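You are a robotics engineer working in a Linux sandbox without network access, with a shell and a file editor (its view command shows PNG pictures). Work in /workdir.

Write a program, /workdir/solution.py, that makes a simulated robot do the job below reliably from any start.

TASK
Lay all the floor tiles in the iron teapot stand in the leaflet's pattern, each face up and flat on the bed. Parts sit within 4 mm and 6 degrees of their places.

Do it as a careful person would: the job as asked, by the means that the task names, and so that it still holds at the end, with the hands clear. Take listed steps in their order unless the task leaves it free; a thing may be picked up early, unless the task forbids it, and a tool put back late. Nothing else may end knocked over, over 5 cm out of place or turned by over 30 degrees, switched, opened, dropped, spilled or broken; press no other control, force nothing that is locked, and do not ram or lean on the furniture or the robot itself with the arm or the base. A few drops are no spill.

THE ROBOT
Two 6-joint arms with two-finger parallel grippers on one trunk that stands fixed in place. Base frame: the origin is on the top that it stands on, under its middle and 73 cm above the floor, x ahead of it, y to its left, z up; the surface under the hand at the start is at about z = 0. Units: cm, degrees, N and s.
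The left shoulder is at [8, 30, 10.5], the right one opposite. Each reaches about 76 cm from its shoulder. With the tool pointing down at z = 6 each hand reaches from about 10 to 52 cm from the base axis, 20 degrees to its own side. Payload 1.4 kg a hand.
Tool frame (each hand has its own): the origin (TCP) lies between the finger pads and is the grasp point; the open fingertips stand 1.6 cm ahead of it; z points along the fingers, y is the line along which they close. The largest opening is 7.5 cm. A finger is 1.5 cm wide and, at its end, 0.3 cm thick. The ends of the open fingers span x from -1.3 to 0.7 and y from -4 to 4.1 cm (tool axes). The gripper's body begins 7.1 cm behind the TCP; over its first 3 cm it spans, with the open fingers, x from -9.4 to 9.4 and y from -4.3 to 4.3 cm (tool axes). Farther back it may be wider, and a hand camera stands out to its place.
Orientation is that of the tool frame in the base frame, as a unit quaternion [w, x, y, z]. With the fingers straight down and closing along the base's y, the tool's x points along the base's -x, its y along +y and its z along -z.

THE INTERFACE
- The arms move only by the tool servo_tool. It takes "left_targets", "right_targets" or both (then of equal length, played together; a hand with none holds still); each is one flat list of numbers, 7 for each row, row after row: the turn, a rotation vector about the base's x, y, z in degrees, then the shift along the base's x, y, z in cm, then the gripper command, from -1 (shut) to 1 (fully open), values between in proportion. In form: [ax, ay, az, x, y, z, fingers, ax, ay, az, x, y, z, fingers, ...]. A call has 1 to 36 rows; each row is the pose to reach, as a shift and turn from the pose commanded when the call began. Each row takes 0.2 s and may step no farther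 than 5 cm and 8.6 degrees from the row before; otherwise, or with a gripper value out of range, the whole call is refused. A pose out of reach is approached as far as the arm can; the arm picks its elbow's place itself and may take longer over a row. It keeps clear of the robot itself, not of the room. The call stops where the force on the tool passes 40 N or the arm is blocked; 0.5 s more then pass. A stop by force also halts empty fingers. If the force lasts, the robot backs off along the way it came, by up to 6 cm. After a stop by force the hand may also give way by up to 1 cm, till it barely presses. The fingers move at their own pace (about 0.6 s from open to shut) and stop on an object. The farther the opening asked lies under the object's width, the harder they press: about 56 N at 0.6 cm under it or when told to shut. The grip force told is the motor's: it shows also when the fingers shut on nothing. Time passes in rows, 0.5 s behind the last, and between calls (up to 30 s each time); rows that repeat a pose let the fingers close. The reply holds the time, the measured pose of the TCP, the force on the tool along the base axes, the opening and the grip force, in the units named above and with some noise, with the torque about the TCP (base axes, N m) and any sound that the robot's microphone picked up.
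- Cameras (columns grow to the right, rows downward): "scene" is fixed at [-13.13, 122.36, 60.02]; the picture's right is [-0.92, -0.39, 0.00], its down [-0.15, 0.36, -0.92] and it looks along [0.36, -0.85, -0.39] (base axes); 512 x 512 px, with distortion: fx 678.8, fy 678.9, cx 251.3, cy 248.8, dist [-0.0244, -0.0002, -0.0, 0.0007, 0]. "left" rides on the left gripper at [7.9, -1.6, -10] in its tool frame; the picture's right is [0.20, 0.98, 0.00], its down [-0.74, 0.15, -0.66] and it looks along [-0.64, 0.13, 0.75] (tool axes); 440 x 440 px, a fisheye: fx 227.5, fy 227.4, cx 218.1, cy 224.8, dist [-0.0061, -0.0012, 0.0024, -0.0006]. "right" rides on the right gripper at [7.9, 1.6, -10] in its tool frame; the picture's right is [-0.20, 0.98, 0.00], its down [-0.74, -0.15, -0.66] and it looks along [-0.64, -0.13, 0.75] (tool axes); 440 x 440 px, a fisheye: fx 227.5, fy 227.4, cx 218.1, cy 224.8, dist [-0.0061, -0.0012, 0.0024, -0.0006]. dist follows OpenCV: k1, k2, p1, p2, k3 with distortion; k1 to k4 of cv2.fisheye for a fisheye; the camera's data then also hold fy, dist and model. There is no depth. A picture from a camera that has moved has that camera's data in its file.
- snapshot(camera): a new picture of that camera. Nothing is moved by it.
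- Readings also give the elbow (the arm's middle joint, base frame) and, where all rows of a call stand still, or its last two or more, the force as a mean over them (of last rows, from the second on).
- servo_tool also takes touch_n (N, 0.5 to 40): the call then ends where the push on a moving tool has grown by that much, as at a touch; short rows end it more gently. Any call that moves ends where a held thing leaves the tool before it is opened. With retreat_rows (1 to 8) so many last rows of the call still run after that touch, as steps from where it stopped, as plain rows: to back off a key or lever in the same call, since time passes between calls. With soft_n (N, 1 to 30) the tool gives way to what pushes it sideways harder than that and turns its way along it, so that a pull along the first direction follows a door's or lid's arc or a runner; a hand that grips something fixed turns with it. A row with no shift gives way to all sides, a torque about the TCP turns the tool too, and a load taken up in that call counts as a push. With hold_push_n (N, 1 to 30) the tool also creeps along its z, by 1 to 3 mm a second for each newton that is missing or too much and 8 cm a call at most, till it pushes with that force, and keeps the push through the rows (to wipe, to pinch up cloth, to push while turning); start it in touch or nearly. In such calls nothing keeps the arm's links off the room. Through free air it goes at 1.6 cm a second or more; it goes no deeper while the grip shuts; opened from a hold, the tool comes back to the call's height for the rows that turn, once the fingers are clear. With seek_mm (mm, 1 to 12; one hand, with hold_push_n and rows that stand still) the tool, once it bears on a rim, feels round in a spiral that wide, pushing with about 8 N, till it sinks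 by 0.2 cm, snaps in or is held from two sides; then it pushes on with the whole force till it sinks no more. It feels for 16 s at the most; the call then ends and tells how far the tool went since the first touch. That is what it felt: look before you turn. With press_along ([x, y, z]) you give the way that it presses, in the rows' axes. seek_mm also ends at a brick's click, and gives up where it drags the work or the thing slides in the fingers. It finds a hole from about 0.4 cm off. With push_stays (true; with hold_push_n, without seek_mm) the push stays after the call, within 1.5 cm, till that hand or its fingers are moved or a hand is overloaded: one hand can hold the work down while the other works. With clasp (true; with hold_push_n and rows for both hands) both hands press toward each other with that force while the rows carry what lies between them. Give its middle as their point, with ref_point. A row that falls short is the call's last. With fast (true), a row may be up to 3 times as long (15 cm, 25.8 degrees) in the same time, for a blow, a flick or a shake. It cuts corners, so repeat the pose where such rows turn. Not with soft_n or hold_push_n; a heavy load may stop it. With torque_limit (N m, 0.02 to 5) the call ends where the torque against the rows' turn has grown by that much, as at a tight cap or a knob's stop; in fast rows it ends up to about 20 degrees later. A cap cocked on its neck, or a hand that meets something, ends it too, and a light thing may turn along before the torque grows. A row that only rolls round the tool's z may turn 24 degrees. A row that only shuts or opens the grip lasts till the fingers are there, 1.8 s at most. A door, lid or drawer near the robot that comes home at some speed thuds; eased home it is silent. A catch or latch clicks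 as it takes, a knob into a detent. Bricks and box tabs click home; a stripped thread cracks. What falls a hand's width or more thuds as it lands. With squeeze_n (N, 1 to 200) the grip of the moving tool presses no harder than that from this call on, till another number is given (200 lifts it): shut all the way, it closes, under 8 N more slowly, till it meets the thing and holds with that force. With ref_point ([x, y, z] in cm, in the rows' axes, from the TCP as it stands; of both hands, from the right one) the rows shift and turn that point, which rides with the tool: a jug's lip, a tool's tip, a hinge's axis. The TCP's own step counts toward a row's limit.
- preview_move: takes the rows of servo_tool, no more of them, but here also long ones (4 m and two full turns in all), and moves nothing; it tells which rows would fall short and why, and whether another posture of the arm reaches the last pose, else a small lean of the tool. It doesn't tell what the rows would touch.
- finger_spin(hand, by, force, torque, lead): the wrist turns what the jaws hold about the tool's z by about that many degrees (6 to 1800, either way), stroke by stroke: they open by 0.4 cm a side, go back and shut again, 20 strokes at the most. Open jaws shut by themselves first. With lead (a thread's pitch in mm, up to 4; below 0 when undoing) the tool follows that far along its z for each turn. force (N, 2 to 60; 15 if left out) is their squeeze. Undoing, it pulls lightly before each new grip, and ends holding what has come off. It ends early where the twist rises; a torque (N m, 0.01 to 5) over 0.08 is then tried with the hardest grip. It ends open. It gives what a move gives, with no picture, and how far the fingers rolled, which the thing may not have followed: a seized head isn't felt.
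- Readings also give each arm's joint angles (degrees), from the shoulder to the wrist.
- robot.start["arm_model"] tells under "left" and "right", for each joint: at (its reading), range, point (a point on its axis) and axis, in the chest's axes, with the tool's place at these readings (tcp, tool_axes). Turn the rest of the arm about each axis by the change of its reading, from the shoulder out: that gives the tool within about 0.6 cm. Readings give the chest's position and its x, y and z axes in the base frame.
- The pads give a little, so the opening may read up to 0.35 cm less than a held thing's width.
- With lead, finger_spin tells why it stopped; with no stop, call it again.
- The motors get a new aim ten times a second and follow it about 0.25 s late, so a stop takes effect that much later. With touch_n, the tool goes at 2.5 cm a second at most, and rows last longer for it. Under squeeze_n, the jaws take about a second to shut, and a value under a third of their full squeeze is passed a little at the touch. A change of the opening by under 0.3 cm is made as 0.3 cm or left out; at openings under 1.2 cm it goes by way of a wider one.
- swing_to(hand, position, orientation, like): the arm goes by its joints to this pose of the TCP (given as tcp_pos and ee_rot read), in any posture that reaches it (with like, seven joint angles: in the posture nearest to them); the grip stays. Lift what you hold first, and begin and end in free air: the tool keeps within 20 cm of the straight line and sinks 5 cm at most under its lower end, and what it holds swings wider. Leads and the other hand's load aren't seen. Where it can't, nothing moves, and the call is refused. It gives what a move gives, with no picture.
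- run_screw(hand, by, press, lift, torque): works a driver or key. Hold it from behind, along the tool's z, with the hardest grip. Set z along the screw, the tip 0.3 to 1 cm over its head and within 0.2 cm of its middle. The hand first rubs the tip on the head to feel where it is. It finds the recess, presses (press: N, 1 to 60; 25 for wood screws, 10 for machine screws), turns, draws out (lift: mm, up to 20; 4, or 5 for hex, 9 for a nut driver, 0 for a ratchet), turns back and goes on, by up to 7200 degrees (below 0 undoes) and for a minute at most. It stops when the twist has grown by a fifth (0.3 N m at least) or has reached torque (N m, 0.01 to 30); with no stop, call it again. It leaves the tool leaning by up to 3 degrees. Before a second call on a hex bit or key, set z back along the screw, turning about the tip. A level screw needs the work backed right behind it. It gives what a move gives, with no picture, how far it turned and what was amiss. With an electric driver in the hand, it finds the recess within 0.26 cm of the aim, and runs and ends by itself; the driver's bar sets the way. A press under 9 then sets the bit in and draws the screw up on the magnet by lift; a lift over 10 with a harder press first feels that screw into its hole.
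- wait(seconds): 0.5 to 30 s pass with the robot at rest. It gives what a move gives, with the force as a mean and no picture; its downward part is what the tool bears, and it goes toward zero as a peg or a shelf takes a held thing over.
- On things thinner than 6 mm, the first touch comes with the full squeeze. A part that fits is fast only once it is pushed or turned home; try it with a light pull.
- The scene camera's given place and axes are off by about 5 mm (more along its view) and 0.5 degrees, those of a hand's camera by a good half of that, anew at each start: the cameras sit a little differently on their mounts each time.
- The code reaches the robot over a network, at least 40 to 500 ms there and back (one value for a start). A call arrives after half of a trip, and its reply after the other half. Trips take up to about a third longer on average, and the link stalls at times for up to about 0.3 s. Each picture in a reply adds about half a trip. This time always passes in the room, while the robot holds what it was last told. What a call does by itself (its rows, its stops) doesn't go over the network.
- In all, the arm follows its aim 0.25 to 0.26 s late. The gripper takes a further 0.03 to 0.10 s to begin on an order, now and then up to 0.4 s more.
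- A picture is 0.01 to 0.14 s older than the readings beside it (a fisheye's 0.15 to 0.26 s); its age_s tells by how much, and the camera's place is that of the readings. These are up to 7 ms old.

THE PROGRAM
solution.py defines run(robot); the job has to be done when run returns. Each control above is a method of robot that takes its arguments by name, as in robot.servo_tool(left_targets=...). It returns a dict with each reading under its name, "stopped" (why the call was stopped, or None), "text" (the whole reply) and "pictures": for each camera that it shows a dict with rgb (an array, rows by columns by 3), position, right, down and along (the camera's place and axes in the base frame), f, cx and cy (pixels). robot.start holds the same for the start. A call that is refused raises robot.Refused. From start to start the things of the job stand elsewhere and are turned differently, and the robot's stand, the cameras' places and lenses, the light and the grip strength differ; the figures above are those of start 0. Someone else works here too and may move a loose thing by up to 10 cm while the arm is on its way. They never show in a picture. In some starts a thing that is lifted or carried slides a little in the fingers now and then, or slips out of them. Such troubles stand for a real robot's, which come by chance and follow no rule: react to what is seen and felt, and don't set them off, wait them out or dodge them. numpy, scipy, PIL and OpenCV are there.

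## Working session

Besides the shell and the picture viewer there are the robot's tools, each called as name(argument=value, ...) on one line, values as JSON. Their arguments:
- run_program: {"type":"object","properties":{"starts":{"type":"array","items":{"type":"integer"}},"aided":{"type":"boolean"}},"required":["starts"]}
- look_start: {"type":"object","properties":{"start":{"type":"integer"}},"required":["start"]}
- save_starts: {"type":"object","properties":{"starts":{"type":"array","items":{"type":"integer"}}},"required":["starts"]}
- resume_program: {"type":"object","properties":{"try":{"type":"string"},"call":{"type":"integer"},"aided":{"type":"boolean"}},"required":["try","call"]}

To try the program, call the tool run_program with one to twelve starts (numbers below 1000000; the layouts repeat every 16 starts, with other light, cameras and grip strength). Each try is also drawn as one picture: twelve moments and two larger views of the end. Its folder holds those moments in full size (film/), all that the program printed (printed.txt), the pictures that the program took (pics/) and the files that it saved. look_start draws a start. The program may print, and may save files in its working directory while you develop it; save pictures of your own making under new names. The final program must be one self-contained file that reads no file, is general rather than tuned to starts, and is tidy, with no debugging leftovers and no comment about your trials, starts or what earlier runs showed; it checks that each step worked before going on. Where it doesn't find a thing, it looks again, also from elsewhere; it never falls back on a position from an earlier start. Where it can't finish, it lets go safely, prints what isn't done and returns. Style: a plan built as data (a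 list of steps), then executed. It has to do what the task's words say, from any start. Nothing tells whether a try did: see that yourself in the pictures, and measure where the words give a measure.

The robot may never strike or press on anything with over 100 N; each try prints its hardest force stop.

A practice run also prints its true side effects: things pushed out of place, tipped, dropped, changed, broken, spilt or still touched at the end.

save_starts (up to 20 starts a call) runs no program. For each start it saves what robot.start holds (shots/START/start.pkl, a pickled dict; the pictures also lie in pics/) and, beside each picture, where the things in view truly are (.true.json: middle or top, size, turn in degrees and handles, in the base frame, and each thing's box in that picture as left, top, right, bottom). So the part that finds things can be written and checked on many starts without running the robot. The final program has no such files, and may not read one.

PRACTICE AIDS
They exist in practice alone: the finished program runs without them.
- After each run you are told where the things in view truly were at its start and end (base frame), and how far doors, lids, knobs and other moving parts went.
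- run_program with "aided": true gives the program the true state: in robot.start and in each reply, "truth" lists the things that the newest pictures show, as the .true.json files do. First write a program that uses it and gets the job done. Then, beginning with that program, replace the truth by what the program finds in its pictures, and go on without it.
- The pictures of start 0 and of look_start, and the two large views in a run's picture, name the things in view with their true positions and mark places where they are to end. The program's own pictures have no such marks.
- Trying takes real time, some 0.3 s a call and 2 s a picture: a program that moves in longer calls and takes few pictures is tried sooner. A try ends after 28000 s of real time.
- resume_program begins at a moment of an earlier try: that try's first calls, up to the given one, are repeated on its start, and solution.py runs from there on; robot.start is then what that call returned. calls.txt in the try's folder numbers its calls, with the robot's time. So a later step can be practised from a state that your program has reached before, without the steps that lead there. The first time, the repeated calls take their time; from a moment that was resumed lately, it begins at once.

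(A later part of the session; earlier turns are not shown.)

```bash
cd /workdir && cat src/60*.py src/70*.py
```

```text
# ------------------------------------------------------------------------------------ moving

TRAVEL_HEIGHT = 5.2
# The arm as chains of balls: link, first and last centre in the link's frame, radius.
BALLS = [(0, (0, 0, 0), (0, 0, 26.4), 4.0), (1, (-5.8, 0, 1.4), (0, 0, 25.2), 3.8),
         (3, (0, 0, 0), (-5.2, 0, 0), 3.8), (4, (4.5, 0, 15), (4.5, 0, 11), 3.5),
         (4, (-1, 3, 9.6), (8.2, 3, 9.6), 1.4), (4, (-1, -3, 9.6), (8.2, -3, 9.6), 1.4),
         (4, (-7.8, -1.6, 11.2), (-7.8, 1.6, 11.2), 1.8)]


def chain(first, last, radius):
    """Rows of centre and radius of balls that overlap along a line."""
    centres = np.linspace(first, last, int(norm(np.subtract(last, first)) / radius) + 2)
    return np.c_[centres, np.full(len(centres), radius)]


TRUNK = np.vstack([chain((-1.2, 0, 10.5), (-15.9, 0, 54.5), 2.5), chain((0, 0, 4), (0, 0, 8), 4.0),
                   [0, 0, 1, 5.4], chain((6, 30, 1), (6, 30, 6), 4.2), chain((6, -30, 1), (6, -30, 6), 4.2)])


def above(arm, hand):
    """The pose over this one in which a hand travels; higher far out, where the arm sags."""
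    height = TRAVEL_HEIGHT + 0.06 * max(0, apart(hand, shift(arm.base)) - 42)
    return shift(max(height - hand[2, 3], 2) * Z) @ hand


class Mover:
    """Moves the hands to true poses, clear of everything that is known."""

    def __init__(self, world):
        self.world = world

    def joints_for(self, arm, target):
        """The joint angles that truly bring a hand to the pose, or None."""
        q = arm.solve(target)
        for _ in range(3):
            if not np.isnan(q).any():
                q = arm.solve(target @ inv(self.world.hand(arm, q)) @ arm.hand(q))
        return q if np.all((JOINT_LOW <= q) & (q <= JOINT_HIGH)) else None

    def balls(self, arm, q):
        links = [*arm.links(q)[:4], self.world.hand(arm, q)]
        return np.vstack([chain(*apply(links[link], np.array(ends)), radius)
                          for link, *ends, radius in BALLS])

    def gauge(self, arm, ignore=()):
        """A function of joint angles and opening that tells how much room the arm has to spare."""
        world = self.world
        other = next(other for other in world.arms if other is not arm)
        round_ones = np.vstack([TRUNK, self.balls(other, other.parked)])
        solids = [(np.array([[0, 0, 1, 0]]), 0.1)]
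        load = [apply(inv(world.hand(arm)) @ world.pose(tile), tile.kind.corners)
                for tile in world.tiles if tile.bearer is arm and tile not in ignore]
        for thing in world.things:
            if thing not in ignore and thing.bearer is not arm:
                shapes = STAND_SOLIDS if thing.kind is STAND else [thing.kind.solid]
                solids += [(planes @ inv(world.pose(thing)), 0.15) for planes in shapes]
        if world.leaflet is not None:
            solids += [(planes @ inv(world.leaflet), 0.6)
                       for planes in (faces(LEAFLET), np.array([[0, -1, 0, LEAFLET[:, 1].max()]]))]

        def room(q, opening):
            if q is None:
                return -np.inf
            cuts = np.hstack([finger_cuts(opening, side) for side in (1, -1)])
            tips = np.vstack([*cuts, *(cuts[1:] + cuts[:-1]) / 2, *load])
            balls = np.vstack([self.balls(arm, q)[4:] + [0, 0, 0, 0.7], np.c_[apply(world.hand(arm, q), tips), 0 * tips[:, 0]]])
            centres, radii = balls[:, :3], balls[:, 3]
            spare = (norm(centres[:, None] - round_ones[:, :3], axis=2) - round_ones[:, 3]).min(1)
            spare = np.min([spare, *(outside(planes, centres) - margin for planes, margin in solids)], axis=0)
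            return min((spare - radii).min(), 2 * arm.own_room(q))
        return room

    def sweep(self, arm, start, end):
        """Joint angles along the way between two postures, the fingertips changing height evenly."""
        way = np.linspace(start, end, int(abs(end - start).sum() / (2.5 * DEG)) + 2)
        hands = np.array([arm.hand(q) for q in way])
        hands[:, 2, 3] = np.linspace(hands[0, 2, 3], hands[-1, 2, 3], len(way))
        even = np.array([arm.solve(hand) for hand in hands])
        return np.clip(np.where(np.isnan(even), way, even), JOINT_LOW - 2 * DEG, JOINT_HIGH + 2 * DEG)

    def follow(self, arm, hands):
        """Plays as few of these closely spaced poses as the limit on a row allows."""
        rows = [arm.aim]
        for hand, ahead in zip(hands, hands[1:]):
            step = untwist(inv(rows[-1]) @ ahead)
            if norm(step[:3]) > 3.5 or norm(step[3:]) > 8 * DEG:
                rows.append(hand)
        arm.play(rows[1:] + [hands[-1]] * 3)

    def swing(self, arm, end):
        """Goes to a posture by the simplest way that has room."""
        start, gauge = arm.commanded(), self.gauge(arm)

        def room(q):
            return gauge(q + stiction(q) * SHOULDER, arm.grip)
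        enough = min(0.3, room(start) - 0.3, room(end) - 0.3)
        best = (-np.inf, None)
        for stops in [[], *([arm.posture(q[0], out, up, roll=q[5]) for q in (start, end)]
                            for out, up in [(34, 6), (26, 6), (21, 7), (18, 10), (26, 16)])]:
            stops = [start, *stops, end]
            way = np.vstack([self.sweep(arm, a, b) for a, b in zip(stops, stops[1:])])
            best = max(best, (min(map(room, way)), way), key=lambda pair: pair[0])
            if best[0] >= enough:
                break
        if best[0] < min(enough, -0.3):
            raise NoWay(f"the {arm.name} arm has no free way")
        self.follow(arm, [arm.hand(q) for q in best[1]])

    def reach(self, arm, target):
        q = self.joints_for(arm, target)
        if q is None:
            raise NoWay(f"a pose is out of the {arm.name} arm's reach")
        return q

    def travel(self, arm, target):
        """Brings a hand to a pose in free air, with the other arm out of the way."""
        for other in self.world.arms:
            if other is not arm:
                self.park(other)
        self.swing(arm, self.reach(arm, target))

    def park(self, arm):
        if abs(arm.joints - arm.parked).max() > 3 * DEG:
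            self.rise(arm)
            self.swing(arm, arm.parked)

    def glide(self, arm, end, pace=1.0):
        """Moves the commanded pose straight to its end, by the pace in each row."""
        arm.play(between(arm.aim, end, pace, 5 * DEG) + [end] * 2)

    def trail(self, arm, way):
        """Follows joint angles closely, by leading each moving joint by what it will trail."""
        lead = 0.8 * stiction(arm.joints) * np.clip((way[-1] - arm.joints) / (0.3 * DEG), -1, 1)
        arm.play([arm.hand(q + lead) for q in [*way, way[-1]]])

    def by_shoulder(self, arm, q, down):
        """The turn of the shoulder that lowers a hand by so much."""
        return SHOULDER * down / (apart(arm.hand(q), shift(arm.base)) - SHOULDER_OUT)

    def sink(self, arm, down):
        """Lowers a hand till it is borne, by the shoulder alone: friction holds the other joints."""
        q = arm.commanded() + stiction(arm.joints) * SHOULDER
        arm.play([arm.hand(q + self.by_shoulder(arm, q, part)) for part in np.linspace(0, down, 5)])
        for _ in range(5):
            before = arm.joints[1]
            q[1] = before + 1.3 * stiction(q)[1] + 0.45 * DEG
            arm.play([arm.hand(q)])
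            if arm.joints[1] - before < 0.15 * DEG:
                return

    def alight(self, arm, target):
        """Sets a hand, or what it holds, gently down on the table."""
        q = self.reach(arm, target)
        q = q - self.by_shoulder(arm, q, 1.6)
        self.glide(arm, arm.hand(q))
        arm.rock(q)
        self.sink(arm, 1.6)
        arm.play([arm.hand(arm.joints - 0.5 * stiction(arm.joints) * SHOULDER)])

    def unload(self, arm):
        """Raises a hand just off what bears it."""
        start, q = arm.joints, arm.commanded()
        for lead in np.arange(0.7, 2.0, 0.13):
            q[1] = (start - lead * stiction(start) - self.by_shoulder(arm, start, 0.2))[1]
            arm.play([arm.hand(q)])
            if (arm.hand(arm.joints) - arm.hand(start))[2, 3] > 0.2:
                return

    def slide(self, arm, frame, goal):
        """Moves a frame that rides with a hand sideways to its goal; friction holds the height."""
        q, riding = arm.joints, inv(self.world.hand(arm)) @ frame

        def miss(change):
            return flatten(inv(goal) @ self.world.hand(arm, arm.joints + change @ SIDEWAYS) @ riding)
        for gain in (1.0, 0.8, 0.8):
            left = miss(np.zeros(3))
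            if norm(left * [1, 1, 4]) < 0.05:
                return
            q = q - gain * solve(slope(miss, 3), left) @ SIDEWAYS
            arm.rock(q, (1, 0, 0, 1, 1, 1))

    def lift_off(self, arm):
        """Lifts a hand, at first by the shoulder alone, to the height at which it travels."""
        q = self.joints_for(arm, above(arm, self.world.hand(arm)))
        start = arm.joints - stiction(arm.joints) * SHOULDER
        arm.play([arm.hand(start - self.by_shoulder(arm, start, up)) for up in (0, 0, 0.3, 0.6, 0.9, 1.2, 1.2)])
        self.glide(arm, arm.hand(start - self.by_shoulder(arm, start, 4.5) if q is None
                                 else q - stiction(q) * SHOULDER))

    def rise(self, arm):
        if self.world.hand(arm)[2, 3] < TRAVEL_HEIGHT - 0.7:
            self.lift_off(arm)

    def settle(self, arm, q, within):
        """Brings the joints to rest as near to q as their friction allows."""
        self.glide(arm, arm.hand(q))
        for _ in range(4):
            arm.rock(q)
            miss = untwist(inv(arm.aim) @ arm.hand(arm.joints))
            arm.aim = arm.aim @ twist(miss * 0.7 / max(1, norm(miss[:3]) / 0.5))
            if norm(miss[:3] * [1, 1, 0.5]) < within:
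                return


# ------------------------------------------------------------------------------------ choosing

BITE = 0.32  # how far the visible fingertips reach down a tile's side
TIP = 0.25  # the pads end this far beyond the visible fingertips
UPRIGHT, SLANTED = (0, 12, -12), (0, 12, -12, 25, -25, 35, -35, 43)  # the hand's tilt, in degrees


@dataclass(frozen=True)
class Grip:
    """A way to pinch a tile: across its width, or from a triangle's tip to its long side."""
    arm: Arm
    degrees: int
    tilt: int

    def pose(self):
        """The hand in the tile's frame."""
        depth = BITE if self.tilt in UPRIGHT else 1.3 * BITE
        return level(0, 0, self.degrees * DEG, THICK - depth) @ turn(-self.tilt * DEG * Y)

    def same_as(self, other, kind):
        turned = wrap((self.degrees - other.degrees) * DEG, kind.period)
        return (self.arm, self.tilt) == (other.arm, other.tilt) and abs(turned) < DEG


@dataclass
class Carry:
    """A tile is taken with one grip and set down so that the hand has the other at the goal."""
    tile: Thing
    take: Grip
    leave: Grip
    goal: np.ndarray
    cost: float


@dataclass
class Push:
    """The shut fingers move from a pose along a stroke, and a tile before them."""
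    tile: Thing
    arm: Arm
    start: np.ndarray
    stroke: np.ndarray


def width_of(kind):
    return np.ptp(kind.outline[:, 1])


class Chooser:
    """Works out which hand can do what."""

    def __init__(self, world, mover):
        self.world, self.mover = world, mover
        self.table, self.failures = np.zeros((1, 2)), Counter()

    def note_table(self):
        """Wherever a thing has lain there is table, and in between too."""
        self.table = np.vstack([self.table, *(self.world.outline(thing)
                                              for thing in self.world.things if thing.trust > 2)])

    def is_free(self, outline, tile, margin):
        """Whether an outline lies on the table, with a margin to all but the tile."""
        world = self.world
        others = [world.outline(thing) for thing in world.things if thing is not tile]
        others += [placed(HANDLES, world.pose(world.stand)), rectangle(11, 11)]
        others += [rectangle(20, 8) + arm.base[:2] for arm in world.arms]
        if world.leaflet is not None:
            others.append(apply(world.leaflet, LEAFLET[[0, 3, 5, 2]])[:, :2])
        return (outside(faces(self.table), outline).max() < 2
                and all(gap(outline, other) > margin for other in others))

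    def reach_of(self, frame):
        return min(apart(frame, shift(arm.base)) for arm in self.world.arms)

    def slack(self, grip, kind, frame, room):
        """How much wider than the tile the fingers can open there; zero if they don't fit."""
        q = self.mover.joints_for(grip.arm, frame @ grip.pose())
        return next((more for more in (1.6, 1.1, 0.7) if room(q, width_of(kind) + more + 0.3) > 0), 0)

    def grips(self, kind, frame, ignore, tilts=UPRIGHT):
        """The possible grips on a tile that lies at the frame, each with its cost."""
        found = {}
        for arm in self.world.arms:
            room = self.mover.gauge(arm, ignore)
            for degrees, tilt in product(range(0, 360, 90 if kind.period < 2 else 180), tilts):
                grip = Grip(arm, degrees, tilt)
                low, high = (self.mover.joints_for(arm, hand)
                             for hand in (frame @ grip.pose(), above(arm, frame @ grip.pose())))
                slack = low is not None and self.slack(grip, kind, frame, room)
                if slack and room(high, OPEN) > 0:
                    strain = max(0, 50 - low[2] / DEG) / 10 + max(0, abs(low[5]) / DEG - 100) / 10
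                    strain += 2 * self.failures[kind, grip]
                    found[grip] = abs(tilt) / 8 + strain - slack + apart(frame, shift(arm.base)) / 30
        return found

    def grips_on(self, tile, tilts=UPRIGHT):
        return self.grips(tile.kind, self.world.pose(tile), [tile], tilts)

    def grips_in(self, slot):
        stand = self.world.stand
        laid = [tile for tile in self.world.tiles if tile.bearer]
        return self.grips(slot.kind, self.world.pose(stand) @ slot.pose, [stand, *laid])

    @staticmethod
    def carries(tile, takes, leaves, goal):
        return [Carry(tile, take, leave, goal, takes[take] + leaves[leave])
                for take, leave in product(takes, leaves) if take.same_as(leave, tile.kind)]

    def into(self, slot, tiles):
        """The easiest way to carry one of the tiles straight into the slot, or None."""
        leaves = self.grips_in(slot)
        return cheapest([carry for tile in tiles
                         for carry in self.carries(tile, self.grips_on(tile), leaves, slot.pose)])

    def aside(self, tile, takes, wanted=None):
        """A way to a free spot from which the tile can be taken upright, by a wanted grip if given."""
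        if not takes:
            return None
        kind, here = tile.kind, self.world.pose(tile)
        pairs = {(take.arm, grip.arm) for take in takes for grip in wanted or takes}
        low, high = self.table.min(0), self.table.max(0)

        def bother(spot):
            stretch = min(max(abs(norm(spot - arm.base[:2]) - 29) for arm in pair) for pair in pairs)
            return max(stretch, 6) + 0.15 * norm(spot - here[:2, 3])
        spots = sorted(np.mgrid[low[0]:high[0]:2.5, low[1]:high[1]:2.5].reshape(2, -1).T, key=bother)
        for spot in spots[:300]:
            if not self.is_free(spot + rectangle(2, 2), tile, 2):
                continue
            found = []
            for yaw in np.arange(0, kind.period - DEG, 30 * DEG):
                goal = level(*spot, flatten(here)[2] + yaw)
                if self.is_free(placed(kind.outline, goal), tile, 2):
                    leaves = self.grips(kind, goal, [tile], {0} | {take.tilt for take in takes})
                    upright = {grip: cost for grip, cost in leaves.items() if grip.tilt in UPRIGHT}
                    onward = cheapest(self.carries(tile, upright, wanted or upright, None))
                    found += [replace(carry, cost=carry.cost + onward.cost)
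                              for carry in self.carries(tile, takes, leaves, goal) if onward]
            if found:
                return cheapest(found)
        return None

    def push(self, tile):
        """A push that frees a tile for the fingers or brings it nearer, or None."""
        outline, here, options = self.world.outline(tile), self.world.pose(tile), []
        for angle, length in product(np.arange(16) * np.pi / 8, (2.5, 5.0)):
            stroke = length * level(0, 0, angle)[:3, 0]
            if all(self.is_free(outline + part * stroke[:2], tile, margin)
                   for part, margin in [(0.3, -0.1), (0.6, -0.1), (1, 0.5)]):
                there = shift(stroke) @ here
                freed = bool(self.grips(tile.kind, there, [tile], SLANTED))
                options.append((self.reach_of(there) - 3 * freed, stroke))
        for _, stroke in sorted(options, key=lambda option: option[0]):
            behind = outline.mean(0) - np.arange(0, 13, 0.1)[:, None] * unit(stroke[:2])
            tip = behind[np.argmax(outside(faces(outline), behind) > 1.0)]
            for tilt, roll, arm in product((0, 20, 35, 45, 52, 58, 62, 66), (0, 85, -85), self.world.arms):
                start = (level(*tip, bearing(tip - arm.base[:2]), 0.9) @ turn(-tilt * DEG * Y)
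                         @ turn(roll * DEG * Z))
                way = [self.mover.joints_for(arm, hand) for hand in
                       (start, shift(3 * Z) @ start, shift(stroke / 2) @ start, shift(stroke) @ start)]
                if all(q is not None for q in way):
                    room = self.mover.gauge(arm, [tile])
                    if all(room(q, 0) > 0 for q in way):
                        return Push(tile, arm, start, stroke)
        return None

    def nudge(self, tile, goal):
        """A push on a free side of a laid tile that takes it toward its goal, or None."""
        pairs = zip(sides(self.world.outline(tile)), sides(placed(tile.kind.outline, goal)))
        options = [((a + b - c - d) @ normal[:2] / 2, (a + b) / 2, normal)
                   for (a, b, normal), (c, d, _) in pairs]
        rooms = {arm: self.mover.gauge(arm) for arm in self.nearest_arms(goal[:3, 3])}
        for proud, middle, normal in sorted(options, key=lambda option: -option[0]):
            for tilt, arm, side in product(UPRIGHT, rooms, (90, -90)):
                start = (level(*middle + 0.8 * normal[:2], bearing(normal) + side * DEG, BED + 0.4)
                         @ turn(tilt * DEG * Y))
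                if proud > -0.05 and all(rooms[arm](self.mover.joints_for(arm, hand), 0) > 0
                                         for hand in (start, above(arm, start))):
                    return Push(tile, arm, start, -(0.45 + proud) * normal)
        return None

    def way_in(self, slot):
        """Where a tile is to enter its slot, clear of its neighbours."""
        world = self.world
        stand, outline = world.pose(world.stand), placed(slot.kind.outline, slot.aim)
        others = [placed(tile.kind.outline, inv(stand) @ world.pose(tile)) for tile in world.laid]
        others = [other for other in others + RIM_PARTS if gap(outline, other) < 0.9]

        def cost(offset):
            tight = [max(0.0, 0.27 - gap(outline + offset, other)) for other in others]
            return 6 * norm(tight) ** 2 + norm(offset) ** 2
        best = minimize(cost, np.zeros(2), method="Powell", options={"xtol": 0.01}).x
        return stand @ shift([*best.clip(-0.6, 0.6), slot.mouth - BED]) @ slot.aim

    def nearest_arms(self, point):
        return sorted(self.world.arms, key=lambda arm: abs(norm(point - arm.base) - 30))

    def viewpoints(self, point):
        """Arms and postures from which a camera sees the point, the nearest first."""
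        rooms = {arm: self.mover.gauge(arm) for arm in self.nearest_arms(point)}
        for (distance, tilt), arm, roll in product([(7, 0), (8, 20), (12, 35), (22, 45), (35, 55)], rooms, (0, 70, -70)):
            hand = (level(*point[:2], bearing(point - arm.base), point[2]) @ turn(-tilt * DEG * Y)
                    @ turn(roll * DEG * Z) @ shift([3, 0, distance]))
            q = self.mover.joints_for(arm, hand)
            if rooms[arm](q, OPEN) > 0.5:
                yield arm, hand


def cheapest(carries):
    return min(carries, key=lambda carry: carry.cost, default=None)
```

```bash
cd /workdir && cat src/80*.py src/90*.py
```

```text
# ------------------------------------------------------------------------------------ the work

SQUEEZE = 15  # N
FEELING = 0.13 * np.array([0 * X, X, -X, Y, -Y])
# Postures close to an arm's foot, to look from before anything is known:
# the first joint's angle, the fingertips' height, the hand's tilt and its roll.
FIRST_LOOKS = [(-90, 14, 0, 0), (-35, 14, 0, 0), (20, 14, 0, 0), (75, 14, 0, 0), (60, 22, 35, 0),
               (20, 22, 35, 0), (-15, 22, 35, 0), (-50, 22, 35, 0), (-45, 12, 0, -100), (50, 12, 0, 100)]


class Worker:
    """The steps of the job. Each one checks its result and raises Trouble if that is wrong."""

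    def __init__(self, robot):
        self.world = World(robot, [Arm(robot, "left", 1), Arm(robot, "right", -1)])
        self.mover = Mover(self.world)
        self.choose = Chooser(self.world, self.mover)
        self.surveys = 0

    # Finding things

    def survey(self):
        """Looks all round from both arms, and learns their errors and where things are."""
        world, mover, views = self.world, self.mover, []
        askew, self.surveys = 12 * ((self.surveys + 1) % 3 - 1), self.surveys + 1

        def go(arm, q):
            mover.follow(arm, [arm.hand(on) for on in mover.sweep(arm, arm.commanded(), q)])
        for arm in world.arms:
            if world.stand:
                mover.park(arm)
            go(arm, arm.posture(arm.joints[0], 17, 14))
            mover.settle(arm, arm.commanded(), 0.2)
        for arm in world.arms:
            for heading, up, tilt, roll in FIRST_LOOKS:
                go(arm, arm.posture(heading * DEG, 17, up, tilt * DEG, (roll + askew) * DEG))
                views.append(world.picture(arm))
            go(arm, arm.parked)
        world.learn(views)
        self.count_tiles()

    def looks(self, point, count):
        """Pictures of a point, each from another side."""
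        for arm, hand in islice(self.choose.viewpoints(point), count):
            try:
                self.mover.travel(arm, hand)
            except NoWay:
                continue
            if arm.grip < OPEN and not self.world.held(arm):
                arm.set_fingers(OPEN)
            yield self.world.look(arm)

    def confirm(self, tile):
        """Looks at a tile from close by, and forgets it if it isn't there."""
        point = self.world.pose(tile)[:3, 3] + THICK * Z
        for view in self.looks(point, 4 if tile.bearer else 2):
            if tile.seen_in is view or tile not in self.world.things:
                return
        self.world.forget(tile)

    def find_stand(self):
        world = self.world
        if not any(map(world.shows_stand, self.looks(world.pose(world.stand)[:3, 3], 20))):
            raise Trouble("the stand isn't to be seen")

    def count_tiles(self, lost_at=None):
        """Makes sure of doubtful tiles, and looks for the missing ones, at last all round the stand."""
        world, stand = self.world, self.world.pose(self.world.stand)
        places = [(apply(stand @ level(0, 0, n * np.pi / 4), out * X), 1)
                  for out in (22, 40) for n in range(8)]
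        places = places if lost_at is None else [(lost_at, 6), *places]
        views = (view for place in places for view in self.looks(*place))
        while True:
            for tile in sorted(world.tiles, key=lambda tile: (tile.trust > 2, -tile.nearest)):
                if world.is_doubtful(tile):
                    self.confirm(tile)
            if not world.missing():
                break
            if not next(views, None):
                raise Trouble("not found: " + ", ".join(kind.name for kind in world.missing()))
        if not world.counted:
            world.counted = True
            self.choose.note_table()

    # Fetching

    def gather(self):
        """Brings the tiles that lie beyond an upright grip's reach nearer, the nearest first."""
        world, choose = self.world, self.choose

        def distance(tile):
            return choose.reach_of(world.pose(tile))
        for _ in range(50):
            far = sorted((tile for tile in world.loose()
                          if distance(tile) > 42 and not choose.grips_on(tile)), key=distance)
            if not far:
                return
            if far[0].nearest > CLOSE_UP + 8:
                self.confirm(far[0])
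                far[0].nearest = CLOSE_UP
            else:
                self.make_handy(far, PATTERN)
            self.count_tiles(world.pose(far[0])[:3, 3])
        raise Trouble("some tiles are still out of reach")

    def make_handy(self, tiles, slots):
        """Moves one of the tiles to where it is better placed for one of the slots."""
        for tile in tiles:
            takes = self.choose.grips_on(tile, SLANTED)
            wanted = {grip: cost for slot in slots if slot.kind is tile.kind
                      for grip, cost in self.choose.grips_in(slot).items()}
            carry = self.choose.aside(tile, takes, wanted) or self.choose.aside(tile, takes)
            if carry:
                self.take(tile, carry.take)
                return self.set_aside(carry)
        for tile in tiles:
            push = self.choose.push(tile)
            if push:
                return self.push(push)
        self.confirm(tiles[0])
        raise Trouble(f"no hand can get at a {tiles[0].kind.name}")

    def arrive(self, arm, hand, tile):
        """Travels to over a pose and makes sure of the tile there; tells how far off that lies."""
        world, expected = self.world, self.world.pose(tile)
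        self.mover.travel(arm, above(arm, hand))
        if world.look(arm) is not tile.seen_in:
            tile.trust = 1
            raise Trouble(f"a {tile.kind.name} isn't to be seen where it lay")
        if not is_near(world.pose(tile), expected, 1.0, 10):
            raise Trouble(f"a {tile.kind.name} doesn't lie as it was last seen")
        return shift((world.pose(tile) - expected)[:3, 3])

    def push(self, push):
        """Draws the shut fingertips along the table, and a tile before them."""
        world, mover, arm, tile = self.world, self.mover, push.arm, push.tile
        arm.set_fingers(0, squeeze_n=SQUEEZE)
        start = self.arrive(arm, push.start, tile) @ push.start
        press = 0.2 + 1.4 * np.sin(tilt_of(start)) ** 4
        way = [mover.reach(arm, shift(part * push.stroke - press * Z) @ start)
               for part in np.linspace(0.05, 1, 24) ** 1.5]
        mover.alight(arm, start)
        mover.trail(arm, way)
        mover.lift_off(arm)
        pushed = shift(push.stroke - 1.3 * unit(push.stroke)) @ world.pose(tile)
        world.put(tile, level(*flatten(pushed)), doubts(1.5, 0.005, 0.02, 20))
        self.confirm(tile)

    def take(self, tile, grip):
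        """Pinches a tile by its upper edge, measures how it sits in the fingers and lifts it."""
        world, mover, arm, width = self.world, self.mover, grip.arm, width_of(tile.kind)
        self.choose.failures[tile.kind, grip] += 1
        arm.grip = OPEN
        self.arrive(arm, world.pose(tile) @ grip.pose(), tile)
        slack = self.choose.slack(grip, tile.kind, world.pose(tile), mover.gauge(arm, [tile]))
        if not slack:
            raise Trouble(f"no room for the fingers at a {tile.kind.name}")
        arm.set_fingers(width + slack)
        if grip.tilt in UPRIGHT:
            mover.settle(arm, mover.reach(arm, world.pose(tile) @ grip.pose()), 0.07)
        else:
            mover.alight(arm, world.pose(tile) @ grip.pose())
        arm.set_fingers(0, squeeze_n=SQUEEZE)
        world.loosen(tile, doubts(0.12, 0, 0, 1.5))
        if abs(arm.opening - width) > 0.3 or world.look(arm) is not tile.seen_in:
            raise Trouble(f"the fingers missed a {tile.kind.name}")
        world.put(tile, world.pose(tile), doubts(0.02, 0.02, 0.3, 0.3), arm)
        mover.lift_off(arm)
        self.choose.failures[tile.kind, grip] -= 1

    def hand_for(self, tile, goal):
        """The pose of the hand that puts the held tile at the goal."""
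        return goal @ inv(self.world.pose(tile)) @ self.world.hand(tile.bearer)

    def let_go(self, tile, bearer=None):
        """Leaves the held tile on the table or in the stand, and looks how it lies."""
        world, arm = self.world, tile.bearer
        lying = level(*flatten(world.pose(tile)), BED if bearer else 0.0)
        world.put(tile, lying, doubts(0.15, 0.01, 0.05, 2), bearer)
        arm.set_fingers(arm.opening + 0.7)
        self.mover.lift_off(arm)
        arm.set_fingers(OPEN)
        if world.look(arm) is not tile.seen_in:
            self.confirm(tile)
        if tile not in world.things:
            raise Trouble(f"a {tile.kind.name} doesn't lie where it was set down")

    def set_aside(self, carry):
        tile, arm = carry.tile, carry.take.arm
        self.mover.travel(arm, above(arm, carry.goal @ carry.leave.pose()))
        self.world.look(arm)
        if not self.choose.is_free(placed(tile.kind.outline, carry.goal), tile, 0.5):
            raise Trouble(f"the spot for a {tile.kind.name} is taken")
        self.mover.alight(arm, self.hand_for(tile, tile.kind.turned_like(carry.goal, self.world.pose(tile))))
        self.let_go(tile)

    # Laying

    def lay(self, slot):
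        """Puts a tile into the slot unless one is there, and sets it right."""
        world = self.world
        if not world.tile_in(slot):
            self.make_room(slot)
            self.bring(slot)
        for _ in range(3):
            if not world.lies_right(slot, 0.29, 4.5):
                self.nudge(slot)
        if not world.lies_right(slot, 0.4, 6):
            raise Trouble(f"the {slot} doesn't lie right")

    def make_room(self, slot):
        """Pushes back the laid tiles that crowd a slot."""
        for other in PATTERN:
            tile, entry = self.world.tile_in(other), placed(slot.kind.outline, self.choose.way_in(slot))
            if tile and gap(entry, self.world.outline(tile)) < 0.05:
                self.nudge(other)

    def bring(self, slot):
        world, kind = self.world, slot.kind
        for _ in range(8):
            if kind in world.missing():
                raise Trouble(f"a {kind.name} has gone from its place")
            carry = self.choose.into(slot, world.loose(kind))
            if carry:
                break
            self.make_handy(world.loose(kind), [slot])
        else:
            raise Trouble(f"no grip brings a {kind.name} into its place")
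        tile, arm = carry.tile, carry.take.arm
        self.take(tile, carry.take)
        self.mover.travel(arm, above(arm, world.pose(world.stand) @ slot.pose @ carry.leave.pose()))
        self.check_hold(tile)
        self.insert(tile, slot)
        self.centre(tile, slot)
        self.let_go(tile, world.stand)

    def check_hold(self, tile):
        """Looks at the tile in the fingers and at the stand under it."""
        world = self.world
        view = world.look(tile.bearer)
        slip = world.state[tile.part]
        if tile.seen_in is not view or norm(slip[:3]) > 0.35 or norm(slip[3:]) > 4 * DEG:
            raise Trouble(f"a {tile.kind.name} has slipped in the fingers")
        if not world.shows_stand(view):
            raise Trouble("the stand isn't where it was")

    def hover(self, tile, goal, height):
        """Settles the held tile where the shoulder alone will lower it to its goal."""
        mover, arm = self.mover, tile.bearer

        def posture():
            low = mover.reach(arm, self.hand_for(tile, goal()))
            return low - mover.by_shoulder(arm, low, height)
        for _ in range(3):
            mover.settle(arm, posture(), 0.05)
            self.check_hold(tile)
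            miss = untwist(inv(arm.hand(posture())) @ arm.hand(arm.joints))
            if max(norm(miss[:2]), abs(miss[5]) * tile.kind.radius) < 0.07:
                return

    def insert(self, tile, slot):
        """Lowers the held tile into its slot, feeling round for the way in if it catches."""
        world, mover, arm = self.world, self.mover, tile.bearer
        height = BED + THICK + 0.65 - slot.mouth

        def mouth():
            return slot.kind.turned_like(self.choose.way_in(slot), world.pose(tile))
        self.hover(tile, mouth, height)
        mover.sink(arm, height + 0.3)
        for offset in FEELING:
            if self.depth_in(tile, slot) > 0.25:
                break
            mover.unload(arm)
            self.check_hold(tile)
            mover.slide(arm, world.pose(tile), mouth() @ shift(offset))
            mover.sink(arm, 0.5)
        world.stir()
        self.check_hold(tile)
        if self.depth_in(tile, slot) < 0.2 or apart(world.pose(tile), mouth()) > 1:
            raise Trouble("it doesn't go in")

    def depth_in(self, tile, slot):
        """How far the highest corner of the held tile's underside is below the slot's mouth."""
        return slot.mouth - apply(self.world.pose(tile), raised(tile.kind.outline, 0))[:, 2].max()

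    def centre(self, tile, slot):
        """Slides the held tile, just clear of what bore it, to its exact place."""
        world, mover, arm = self.world, self.mover, tile.bearer
        mover.unload(arm)
        for _ in range(2):
            mover.slide(arm, world.pose(tile), world.goal(tile, slot.aim))
            self.check_hold(tile)
            if apart(world.pose(tile), world.goal(tile, slot.aim)) < 0.09:
                break
        if self.depth_in(tile, slot) < 0.1:
            mover.sink(arm, 0.2)
        if self.depth_in(tile, slot) < 0.1:
            raise Trouble("it doesn't go in")
        world.stir()

    def nudge(self, slot):
        """Pushes a laid tile toward its place with the shut fingertips, if they find room."""
        world, mover, tile = self.world, self.mover, self.world.tile_in(slot)
        push = tile and self.choose.nudge(tile, world.goal(tile, slot.aim))
        if push:
            arm = push.arm
            arm.set_fingers(0, squeeze_n=SQUEEZE)
            start = self.arrive(arm, push.start, tile) @ push.start
            q = mover.reach(arm, start)
            mover.settle(arm, q - mover.by_shoulder(arm, q, 1.7), 0.07)
            mover.sink(arm, 1.7)
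            mover.unload(arm)
            mover.slide(arm, world.hand(arm), level(*flatten(shift(push.stroke) @ push.start)))
            mover.lift_off(arm)
            arm.set_fingers(OPEN)
            world.stir()
            world.loosen(tile, doubts(0.2, 0, 0, 3))
            if world.look(arm) is not tile.seen_in:
                self.confirm(tile)

    def inspect(self):
        """Looks at every tile in the stand once more, and sets right what isn't."""
        last_seen = {tile: tile.seen_in for tile in self.world.laid}
        for tile, view in last_seen.items():
            if tile.seen_in is view:
                self.confirm(tile)
        for slot in PATTERN:
            self.lay(slot)

    # After trouble

    def recover(self):
        """Frees the hands, finds the stand and the tiles again and picks up those that have fallen."""
        world = self.world
        if world.counted:
            busy = max(world.arms, key=lambda arm: norm(arm.joints - arm.parked))
            lost_at = world.hand(busy)[:3, 3] * [1, 1, 0] + THICK * Z
            self.raise_hands()
            self.find_stand()
            self.empty_hands()
            self.count_tiles(lost_at)
            for tile in world.loose():
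                if world.pose(tile)[2, 3] > 0.15:
                    self.make_handy([tile], PATTERN)

    def raise_hands(self):
        for arm in self.world.arms:
            tile = self.world.held(arm)
            if tile:
                arm.set_fingers(0)
                if arm.opening < 1:
                    self.world.forget(tile)
            elif arm.opening > arm.grip + 0.5:
                arm.set_fingers(arm.opening + 0.7)
            self.mover.rise(arm)

    def empty_hands(self):
        for arm in self.world.arms:
            tile = self.world.held(arm)
            if tile:
                hand = self.hand_for(tile, np.eye(4))
                grip = Grip(arm, round(flatten(hand)[2] / (90 * DEG)) % 4 * 90,
                            round(np.arcsin(hand[2, 0]) / DEG))
                carry = self.choose.aside(tile, {grip: 0})
                if carry:
                    self.set_aside(carry)
                else:
                    self.mover.sink(arm, 2)
                    self.let_go(tile)

    def clear_hands(self):
        self.raise_hands()
        self.empty_hands()
        for arm in self.world.arms:
            self.mover.park(arm)


# ------------------------------------------------------------------------------------ the plan

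@dataclass
class Step:
    what: str
    action: object
    arguments: tuple = ()
    tries: int = 10


PLAN = [
    Step("find the stand, the leaflet and the tiles", Worker.survey, tries=3),
    Step("fetch the far tiles", Worker.gather, tries=20),
    *(Step(f"lay the {slot}", Worker.lay, (slot,)) for slot in PATTERN),
    Step("check the whole pattern", Worker.inspect, tries=4),
]
LAST_STEP = Step("take the hands away", Worker.clear_hands, tries=3)


def carry_out(worker, step):
    for attempt in range(step.tries):
        try:
            if attempt and step is not LAST_STEP:
                worker.recover()
            step.action(worker, *step.arguments)
            return True
        except Exception as trouble:  # whatever it is, the hands have to end up safe
            print(f"{step.what}: {trouble}")
    return False


def run(robot):
    worker = Worker(robot)
    for number, step in enumerate(PLAN):
        if not carry_out(worker, step):
            print("Not done:", "; ".join(left.what for left in PLAN[number:]))
            break
    if not carry_out(worker, LAST_STEP):
        print("Not done:", LAST_STEP.what)
```

```bash
cd /workdir && cat dev_log.py dev_run.py t5.py t6.py t7.py t8.py t9.py tr.py ed.py
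```

```text
import pickle, time, copy
class Logged:
    def __init__(s,r): s.r=r; s.start=r.start; s.Refused=r.Refused; s.log=[('start',{},r.start,None)]; s.n=0; s.t0=time.time()
    def __getattr__(s,name):
        def f(**kw):
            s.n+=1
            try: rep=getattr(s.r,name)(**kw)
            except s.Refused as e: s.log.append((name,kw,{'text':'REFUSED '+str(e)},None)); raise
            s.log.append((name,kw,rep,None)); s.last=rep; return rep
        return f
    def save(s): pickle.dump(s.log,open('log.pkl','wb')); pickle.dump(LOOKS,open('looks.pkl','wb'))
LOOKS={}
_look=World.look
def _logged_look(w,arm):
    ref=lambda b: b.name if isinstance(b,Arm) else w.things.index(b) if b in w.things else None
    LOOKS[w.robot.n+1]=dict(state=w.state.copy(),spread=w.spread.copy(),leaflet=w.leaflet,arm=arm.name,last=[w.last_joints[a] for a in w.arms],
        arms=[(a.joints,a.aim,a.opening,a.grip) for a in w.arms],things=[(t.kind.name,t.part,ref(t.bearer),t.anchor,t.trust,t.nearest) for t in w.things])
    return _look(w,arm)
World.look=_logged_look
import traceback,sys
np.set_printoptions(precision=2,suppress=True,linewidth=200)
def six(T): return untwist(T)/[1,1,1,DEG,DEG,DEG]
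TRACE=[]
_print=print
def note(*a): TRACE.append(f'{ROBOT.n:4d} '+' '.join(str(x) for x in a))
def print(*a):
    note('!!',*a); _print(ROBOT.n,' '.join(map(str,a))[:130])
    if sys.exc_info()[1] and not isinstance(sys.exc_info()[1],Trouble): note('TB',traceback.format_exc())
def _desc(w,t): return f'{t.kind.name} {flatten(w.pose(t))/[1,1,DEG]}'
def _err(w,t,F=None):
    S=inv(w.pose(w.stand))@(w.pose(t) if F is None else F); s=min([s for s in PATTERN if s.kind is t.kind],key=lambda s:apart(s.pose,S))
    return np.r_[(S-s.aim)[:3,3],tilt_of(S)/DEG,wrap(flatten(inv(s.pose)@S)[2],t.kind.period)/DEG]
def _hook(cls,name,before=None,after=None):
    f=getattr(cls,name)
    def g(s,*a,**k):
        if before: note(name,before(s,*a))
        r=f(s,*a,**k)
        if after: note('  '+name,after(s,r,*a))
        return r
    setattr(cls,name,g)
_hook(Worker,'take',lambda s,t,g:f'{_desc(s.world,t)} {g.arm.name} {g.degrees} {g.tilt}',lambda s,r,t,g:f'{six(g.pose()@inv(s.hand_for(t,np.eye(4))))} open {g.arm.opening}')
_hook(Worker,'push',lambda s,p:f'{_desc(s.world,p.tile)} {p.arm.name} tilt {tilt_of(p.start)/DEG:.0f} {p.stroke}')
_hook(Worker,'set_aside',lambda s,c:flatten(c.goal)/[1,1,DEG])
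_hook(Worker,'confirm',lambda s,t:_desc(s.world,t),lambda s,r,t:_desc(s.world,t) if t in s.world.things else 'GONE')
_hook(Worker,'check_hold',None,lambda s,r,t:f'{_err(s.world,t)} slip {s.world.state[t.part]/[1,1,1,DEG,DEG,DEG]}')
_hook(Worker,'let_go',None,lambda s,r,t,b=None:f'{_err(s.world,t) if b else ""}')
_in=lambda s,q: _err(s.world,s.world.tile_in(q)) if s.world.tile_in(q) else None
_hook(Worker,'nudge',lambda s,q:f'{q.kind.name} {_in(s,q)}',lambda s,r,q:_in(s,q))
def _held(m,a): return [f'{_err(m.world,t)} lag {(a.commanded()-a.joints)/DEG}' for t in m.world.tiles if t.bearer is a]
for _n in ('slide','sink','unload'): _hook(Mover,_n,None,lambda s,r,a,*b:_held(s,a))
_hook(Worker,'hover',None,lambda s,r,t,g,h:f'goal {_err(s.world,t,g())}')
_hook(Worker,'inspect',None,lambda s,r:' '.join('%.1f,%.1f,%.1f'%tuple(_in(s,q)[[0,1,4]]*[10,10,1]) for q in PATTERN))
_hook(World,'learn',None,lambda s,r,v:f'{len(s.things)} leaflet {s.leaflet_score:.2f} '+'; '.join(_desc(s,t)+str(t.trust) for t in s.things))
_run=run
def run(robot):
    global ROBOT
    ROBOT=Logged(robot)
    try: _run(ROBOT)
    finally:
        _print('real',round(time.time()-ROBOT.t0),'cpu',round(time.process_time())); open('trace.txt','w').write('\n'.join(TRACE)+'\n'); ROBOT.save()
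# offline planning check on true layouts
from t6 import *
import sol
def setup(s):
    run=s.replace('/','_start'); T=[l.split() for l in open(f'runs/{run}/trace.txt')]
    n0=min(int(t[0]) for t in T if t[1] in('take','push')); n=min(m for m in data(run)[1] if m>n0)
    k,w,v=restore(run,n)
    for t in w.things: t.nearest=10
    w.things=[t for t in w.things if t.trust>1]
    for t in w.things: t.trust=5
    return k
def plot(k,fn):
    w=k.world; im=np.full((520,900,3),255,np.uint8); P=lambda o:np.rint(np.c_[450-5*o[:,1],480-5*o[:,0]]).astype(np.int32)
    cv2.fillConvexPoly(im,cv2.convexHull(P(k.choose.table)),(235,235,235))
    for t in w.things: cv2.polylines(im,[P(w.outline(t))],True,(0,0,255) if not t.bearer else (0,0,0))
    cv2.polylines(im,[P(apply(w.leaflet,LEAFLET[[0,3,5,2]])),P(placed(HANDLES,w.pose(w.stand)))],True,(255,0,0))
    for a in w.arms:
        for r in (4,50,70): cv2.circle(im,tuple(map(int,P(a.base[None])[0])),5*r,(0,160,0))
    cv2.imwrite(fn,im)
if __name__=='__main__':
  for s in sys.argv[1:]:
    k=setup(s); w=k.world; out=[]; t0=time.time()
    k.take=lambda t,g: out.append(f'{t.kind.name[:3]}{k.choose.reach_of(w.pose(t)):.0f}{g.arm.name[0]}{g.tilt}')
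    def aside(c): w.put(c.tile,c.goal,LYING*.01); out[-1]+='>'
    k.set_aside=aside
    def push(p): out.append(f'P:{p.tile.kind.name[:3]}{k.choose.reach_of(w.pose(p.tile)):.0f}t{tilt_of(p.start)/DEG:.0f}'); w.put(p.tile,shift(p.stroke-1.2*unit(p.stroke))@w.pose(p.tile),LYING*.01)
    k.push=push; k.confirm=k.count_tiles=lambda *a:None
    try:
        k.gather(); out.append('|')
        for slot in PATTERN:
            for _ in range(6):
                c=k.choose.into(slot,w.loose(slot.kind))
                if not w.loose(slot.kind): break
                if c: break
                k.make_handy(w.loose(slot.kind),[slot])
            else: raise Trouble(str(slot))
            if not c: continue
            out.append(c.take.arm.name[0]+(str(c.take.tilt) if c.take.tilt else '')); w.put(c.tile,w.pose(w.stand)@slot.pose,LYING*.01,w.stand)
    except Trouble as e: out.append('TROUBLE '+str(e)); plot(k,f'v/m{s[4:]}.png')
    print(s,f'{time.time()-t0:.0f}s',*out[:60],flush=True)
# restore world before look n
from t1 import *
import pickle
KINDS={k.name:k for k in (STAND,*TILES)}
_c={}
def data(run):
    if run not in _c: _c.clear(); _c[run]=(logs(run),pickle.load(open(f'runs/{run}/looks.pkl','rb')))
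    return _c[run]
def restore(run,n):
    L,K=data(run); d=K[n]; k=Worker(Fake(L[0][2])); w=k.world
    w.state,w.spread,w.leaflet=d['state'].copy(),d['spread'].copy(),d['leaflet']
    for a,s,l in zip(w.arms,d['arms'],d['last']): a.joints,a.aim,a.opening,a.grip=s; w.last_joints[a]=l
    w.things=[Thing(KINDS[t[0]],t[1],None,t[3],t[4],None,t[5]) for t in d['things']]
    A={a.name:a for a in w.arms}
    for t,s in zip(w.things,d['things']): t.bearer=A[s[2]] if s[2] in A else None if s[2] is None else w.things[s[2]]
    a=A[d['arm']]; v=View(a,w.lenses[a],L[n][2]['pictures'][a.name]['rgb']); k.choose.note_table(); w.counted=True
    return k,w,v
def moves(run):
    "per servo call: n, arm name, commanded joints, measured joints"
    L=data(run)[0]; r=Fake(L[0][2]); arms=[Arm(r,'left',1),Arm(r,'right',-1)]; out={}
    for n,(name,kw,rep,_) in enumerate(L):
        for a in arms:
            k=a.name+'_targets'
            if k in kw and 'stopped' in rep:
                row=np.array(kw[k][-7:]); t=a.aim@inv(TCP_TO_HAND); a.read(rep)
                a.aim=pose(turn(row[:3]*DEG)[:3,:3]@t[:3,:3],t[:3,3]+row[3:6])@TCP_TO_HAND
                out[n]=(a,a.commanded(),a.joints,rep)
                if rep['stopped'] or 'out of reach' in rep['text']: a.aim=a.hand(a.joints)
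    return out
# debug the fits of looks:  t7.py RUN:kindprefix:n ...
from t6 import *
_fit=View.fit
def fit(s,edges,start,spread,*a,**k):
    r=_fit(s,edges,start,spread,*a,**k)
    kind=[q for q in KINDS.values() if q.edges is edges]
    if kind and kind[0].name.startswith(PRE) and norm(start[:3,3])<MAXD:
        print('  fit',(s.camera@start)[:3,3],None if r is None else f'sup {r.support:.2f} doubt {r.doubt:.1f} {untwist(inv(start)@r.pose)/[1,1,1,DEG,DEG,DEG]} tone {sample(s.tone,s.lens.project(apply(r.pose,kind[0].top))).mean(0)} d {norm(r.pose[:3,3]):.0f}',end='')
    return r
View.fit=fit; MAXD=float(os.environ.get('D',36))
_m=World.measure
def m(s,view,edges,predict,*a,**k):
    r=_m(s,view,edges,predict,*a,**k)
    if [q for q in KINDS.values() if q.edges is edges and q.name.startswith(PRE)] and norm(predict(0.)[:3,3])<MAXD: print('   ->',r)
    return r
World.measure=m
ims=[]; box=eval(os.environ.get('B','(100,520,230,650)'))
for a in sys.argv[1:]:
    run,PRE,n=a.split(':'); n=int(n); run=run.replace('/','_start')
    k,w,v=restore(run,n); print(a,'grain %.1f'%v.grain); w.study(v)
    ims+=[im[box[0]:box[1],box[2]:box[3]] for im in ([cv2.resize(v.rgb.astype(np.uint8),None,fx=2,fy=2,interpolation=cv2.INTER_CUBIC)] if os.environ.get('RAW') else [])+[overlay(w,v,2)]]
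sheet(ims,'v/a.png',min(4,len(ims)),float(os.environ.get('S',.9)))
# re-study every look from its saved state; stats on which near things fail to be sighted
from t6 import *
run=sys.argv[1]; L,K=data(run); C=Counter(); D={}
for n in K:
    k,w,v=restore(run,n); old={t:w.pose(t) for t in w.things}; w.study(v)
    for t in old:
        if t in w.things and w.top_colours(v,t).size>.6*len(t.kind.top) and norm((w.pose(t)-v.camera)[:3,3])<25:
            key=(t.kind.name,'held' if isinstance(t.bearer,Arm) else 'laid' if t.bearer else 'loose'); C[key,t.seen_in is v]+=1
            if t.seen_in is not v: D.setdefault(key,[]).append(n)
for key in sorted({k for k,_ in C}): print(key,C[key,True],D.get(key,''))
# replay the survey of logged runs through the present code
from t1 import *
class Replay:
    Refused=KeyError
    def __init__(s,run): s.L=logs(run); s.start=s.L[0][2]; s.n=0
    def __getattr__(s,name):
        def f(**k): s.n+=1; assert s.L[s.n][0]==name,(s.n,name); return s.L[s.n][2]
        return f
def surveyed(run):
    k=Worker(Replay(run)); k.survey(); return k
if __name__=='__main__':
  for run in sys.argv[1:]:
    k=surveyed(run); w=k.world
    extra=Counter(t.kind.name for t in w.tiles)-Counter(s.kind.name for s in PATTERN)
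    print(run,len(w.things),'missing',[q.name for q in w.missing()],'extra',dict(extra),'leaflet',None if w.leaflet is None else flatten(w.leaflet@shift(9.65*Y))/[1,1,DEG],[(t.kind.name[:5],flatten(w.pose(t))[:2].round(1).tolist(),t.trust) for t in w.tiles if t.trust<3 or t.kind.name in extra])
    print('   trust',sum(t.trust for t in w.tiles),[w.state[w.parts[a][12:18]]/DEG for a in w.arms],round(time.process_time()))
# compact trace: one line per tile
import sys,re
for run in sys.argv[1:]:
    out=''
    for l in open(f'runs/{run}/trace.txt'):
        n,w=l.split()[:2]; v=[float(x) for x in re.findall(r'-?\d+\.\d*',l)]
        f=lambda k=3: ','.join(f'{10*x:.1f}' for x in v[:k])
        if l[5:9]=='take': out+=f'\n{n} {l.split()[2][:5]} {" ".join(l.split()[-3:])[0]}{l.split()[-1]}:'
        elif w=='check_hold': last=f(2); slip=v[5:]; out+=' SLIP'+str(slip) if max(map(abs,slip[:3]))>.06 or max(map(abs,slip[3:]))>1 else ''
        elif w=='hover': out+=f' goal {f(2)}'
        elif w=='bear_down': out+=f' down {f()}'
        elif w=='shove': out+=f' s {f(2)}'
        elif w=='let_go': out+=f' => {l.split()[2][0]} {f(2)} {v[4] if v else ""}'
        elif w in('!!','push','set_aside','confirm'): out+=f' [{n} {" ".join(l.split()[1:])[:90]}]'
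    print(run,out)
def sub(f,*pairs):
    import glob
    f=glob.glob(f'/workdir/src/{f}*')[0] if isinstance(f,int) else f; s=open(f).read()
    for a,b in zip(pairs[::2],pairs[1::2]):
        assert s.count(a)==1,(f,s.count(a),a[:80]); s=s.replace(a,b)
    open(f,'w').write(s)
def cut(f,a,b,new):
    "replace from a up to (not including) b"
    import glob
    f=glob.glob(f'/workdir/src/{f}*')[0] if isinstance(f,int) else f; s=open(f).read(); assert s.count(a)==1,(f,s.count(a),a); i=s.index(a); j=s.index(b,i+1) if b else len(s)
    open(f,'w').write(s[:i]+new+s[j:])
```

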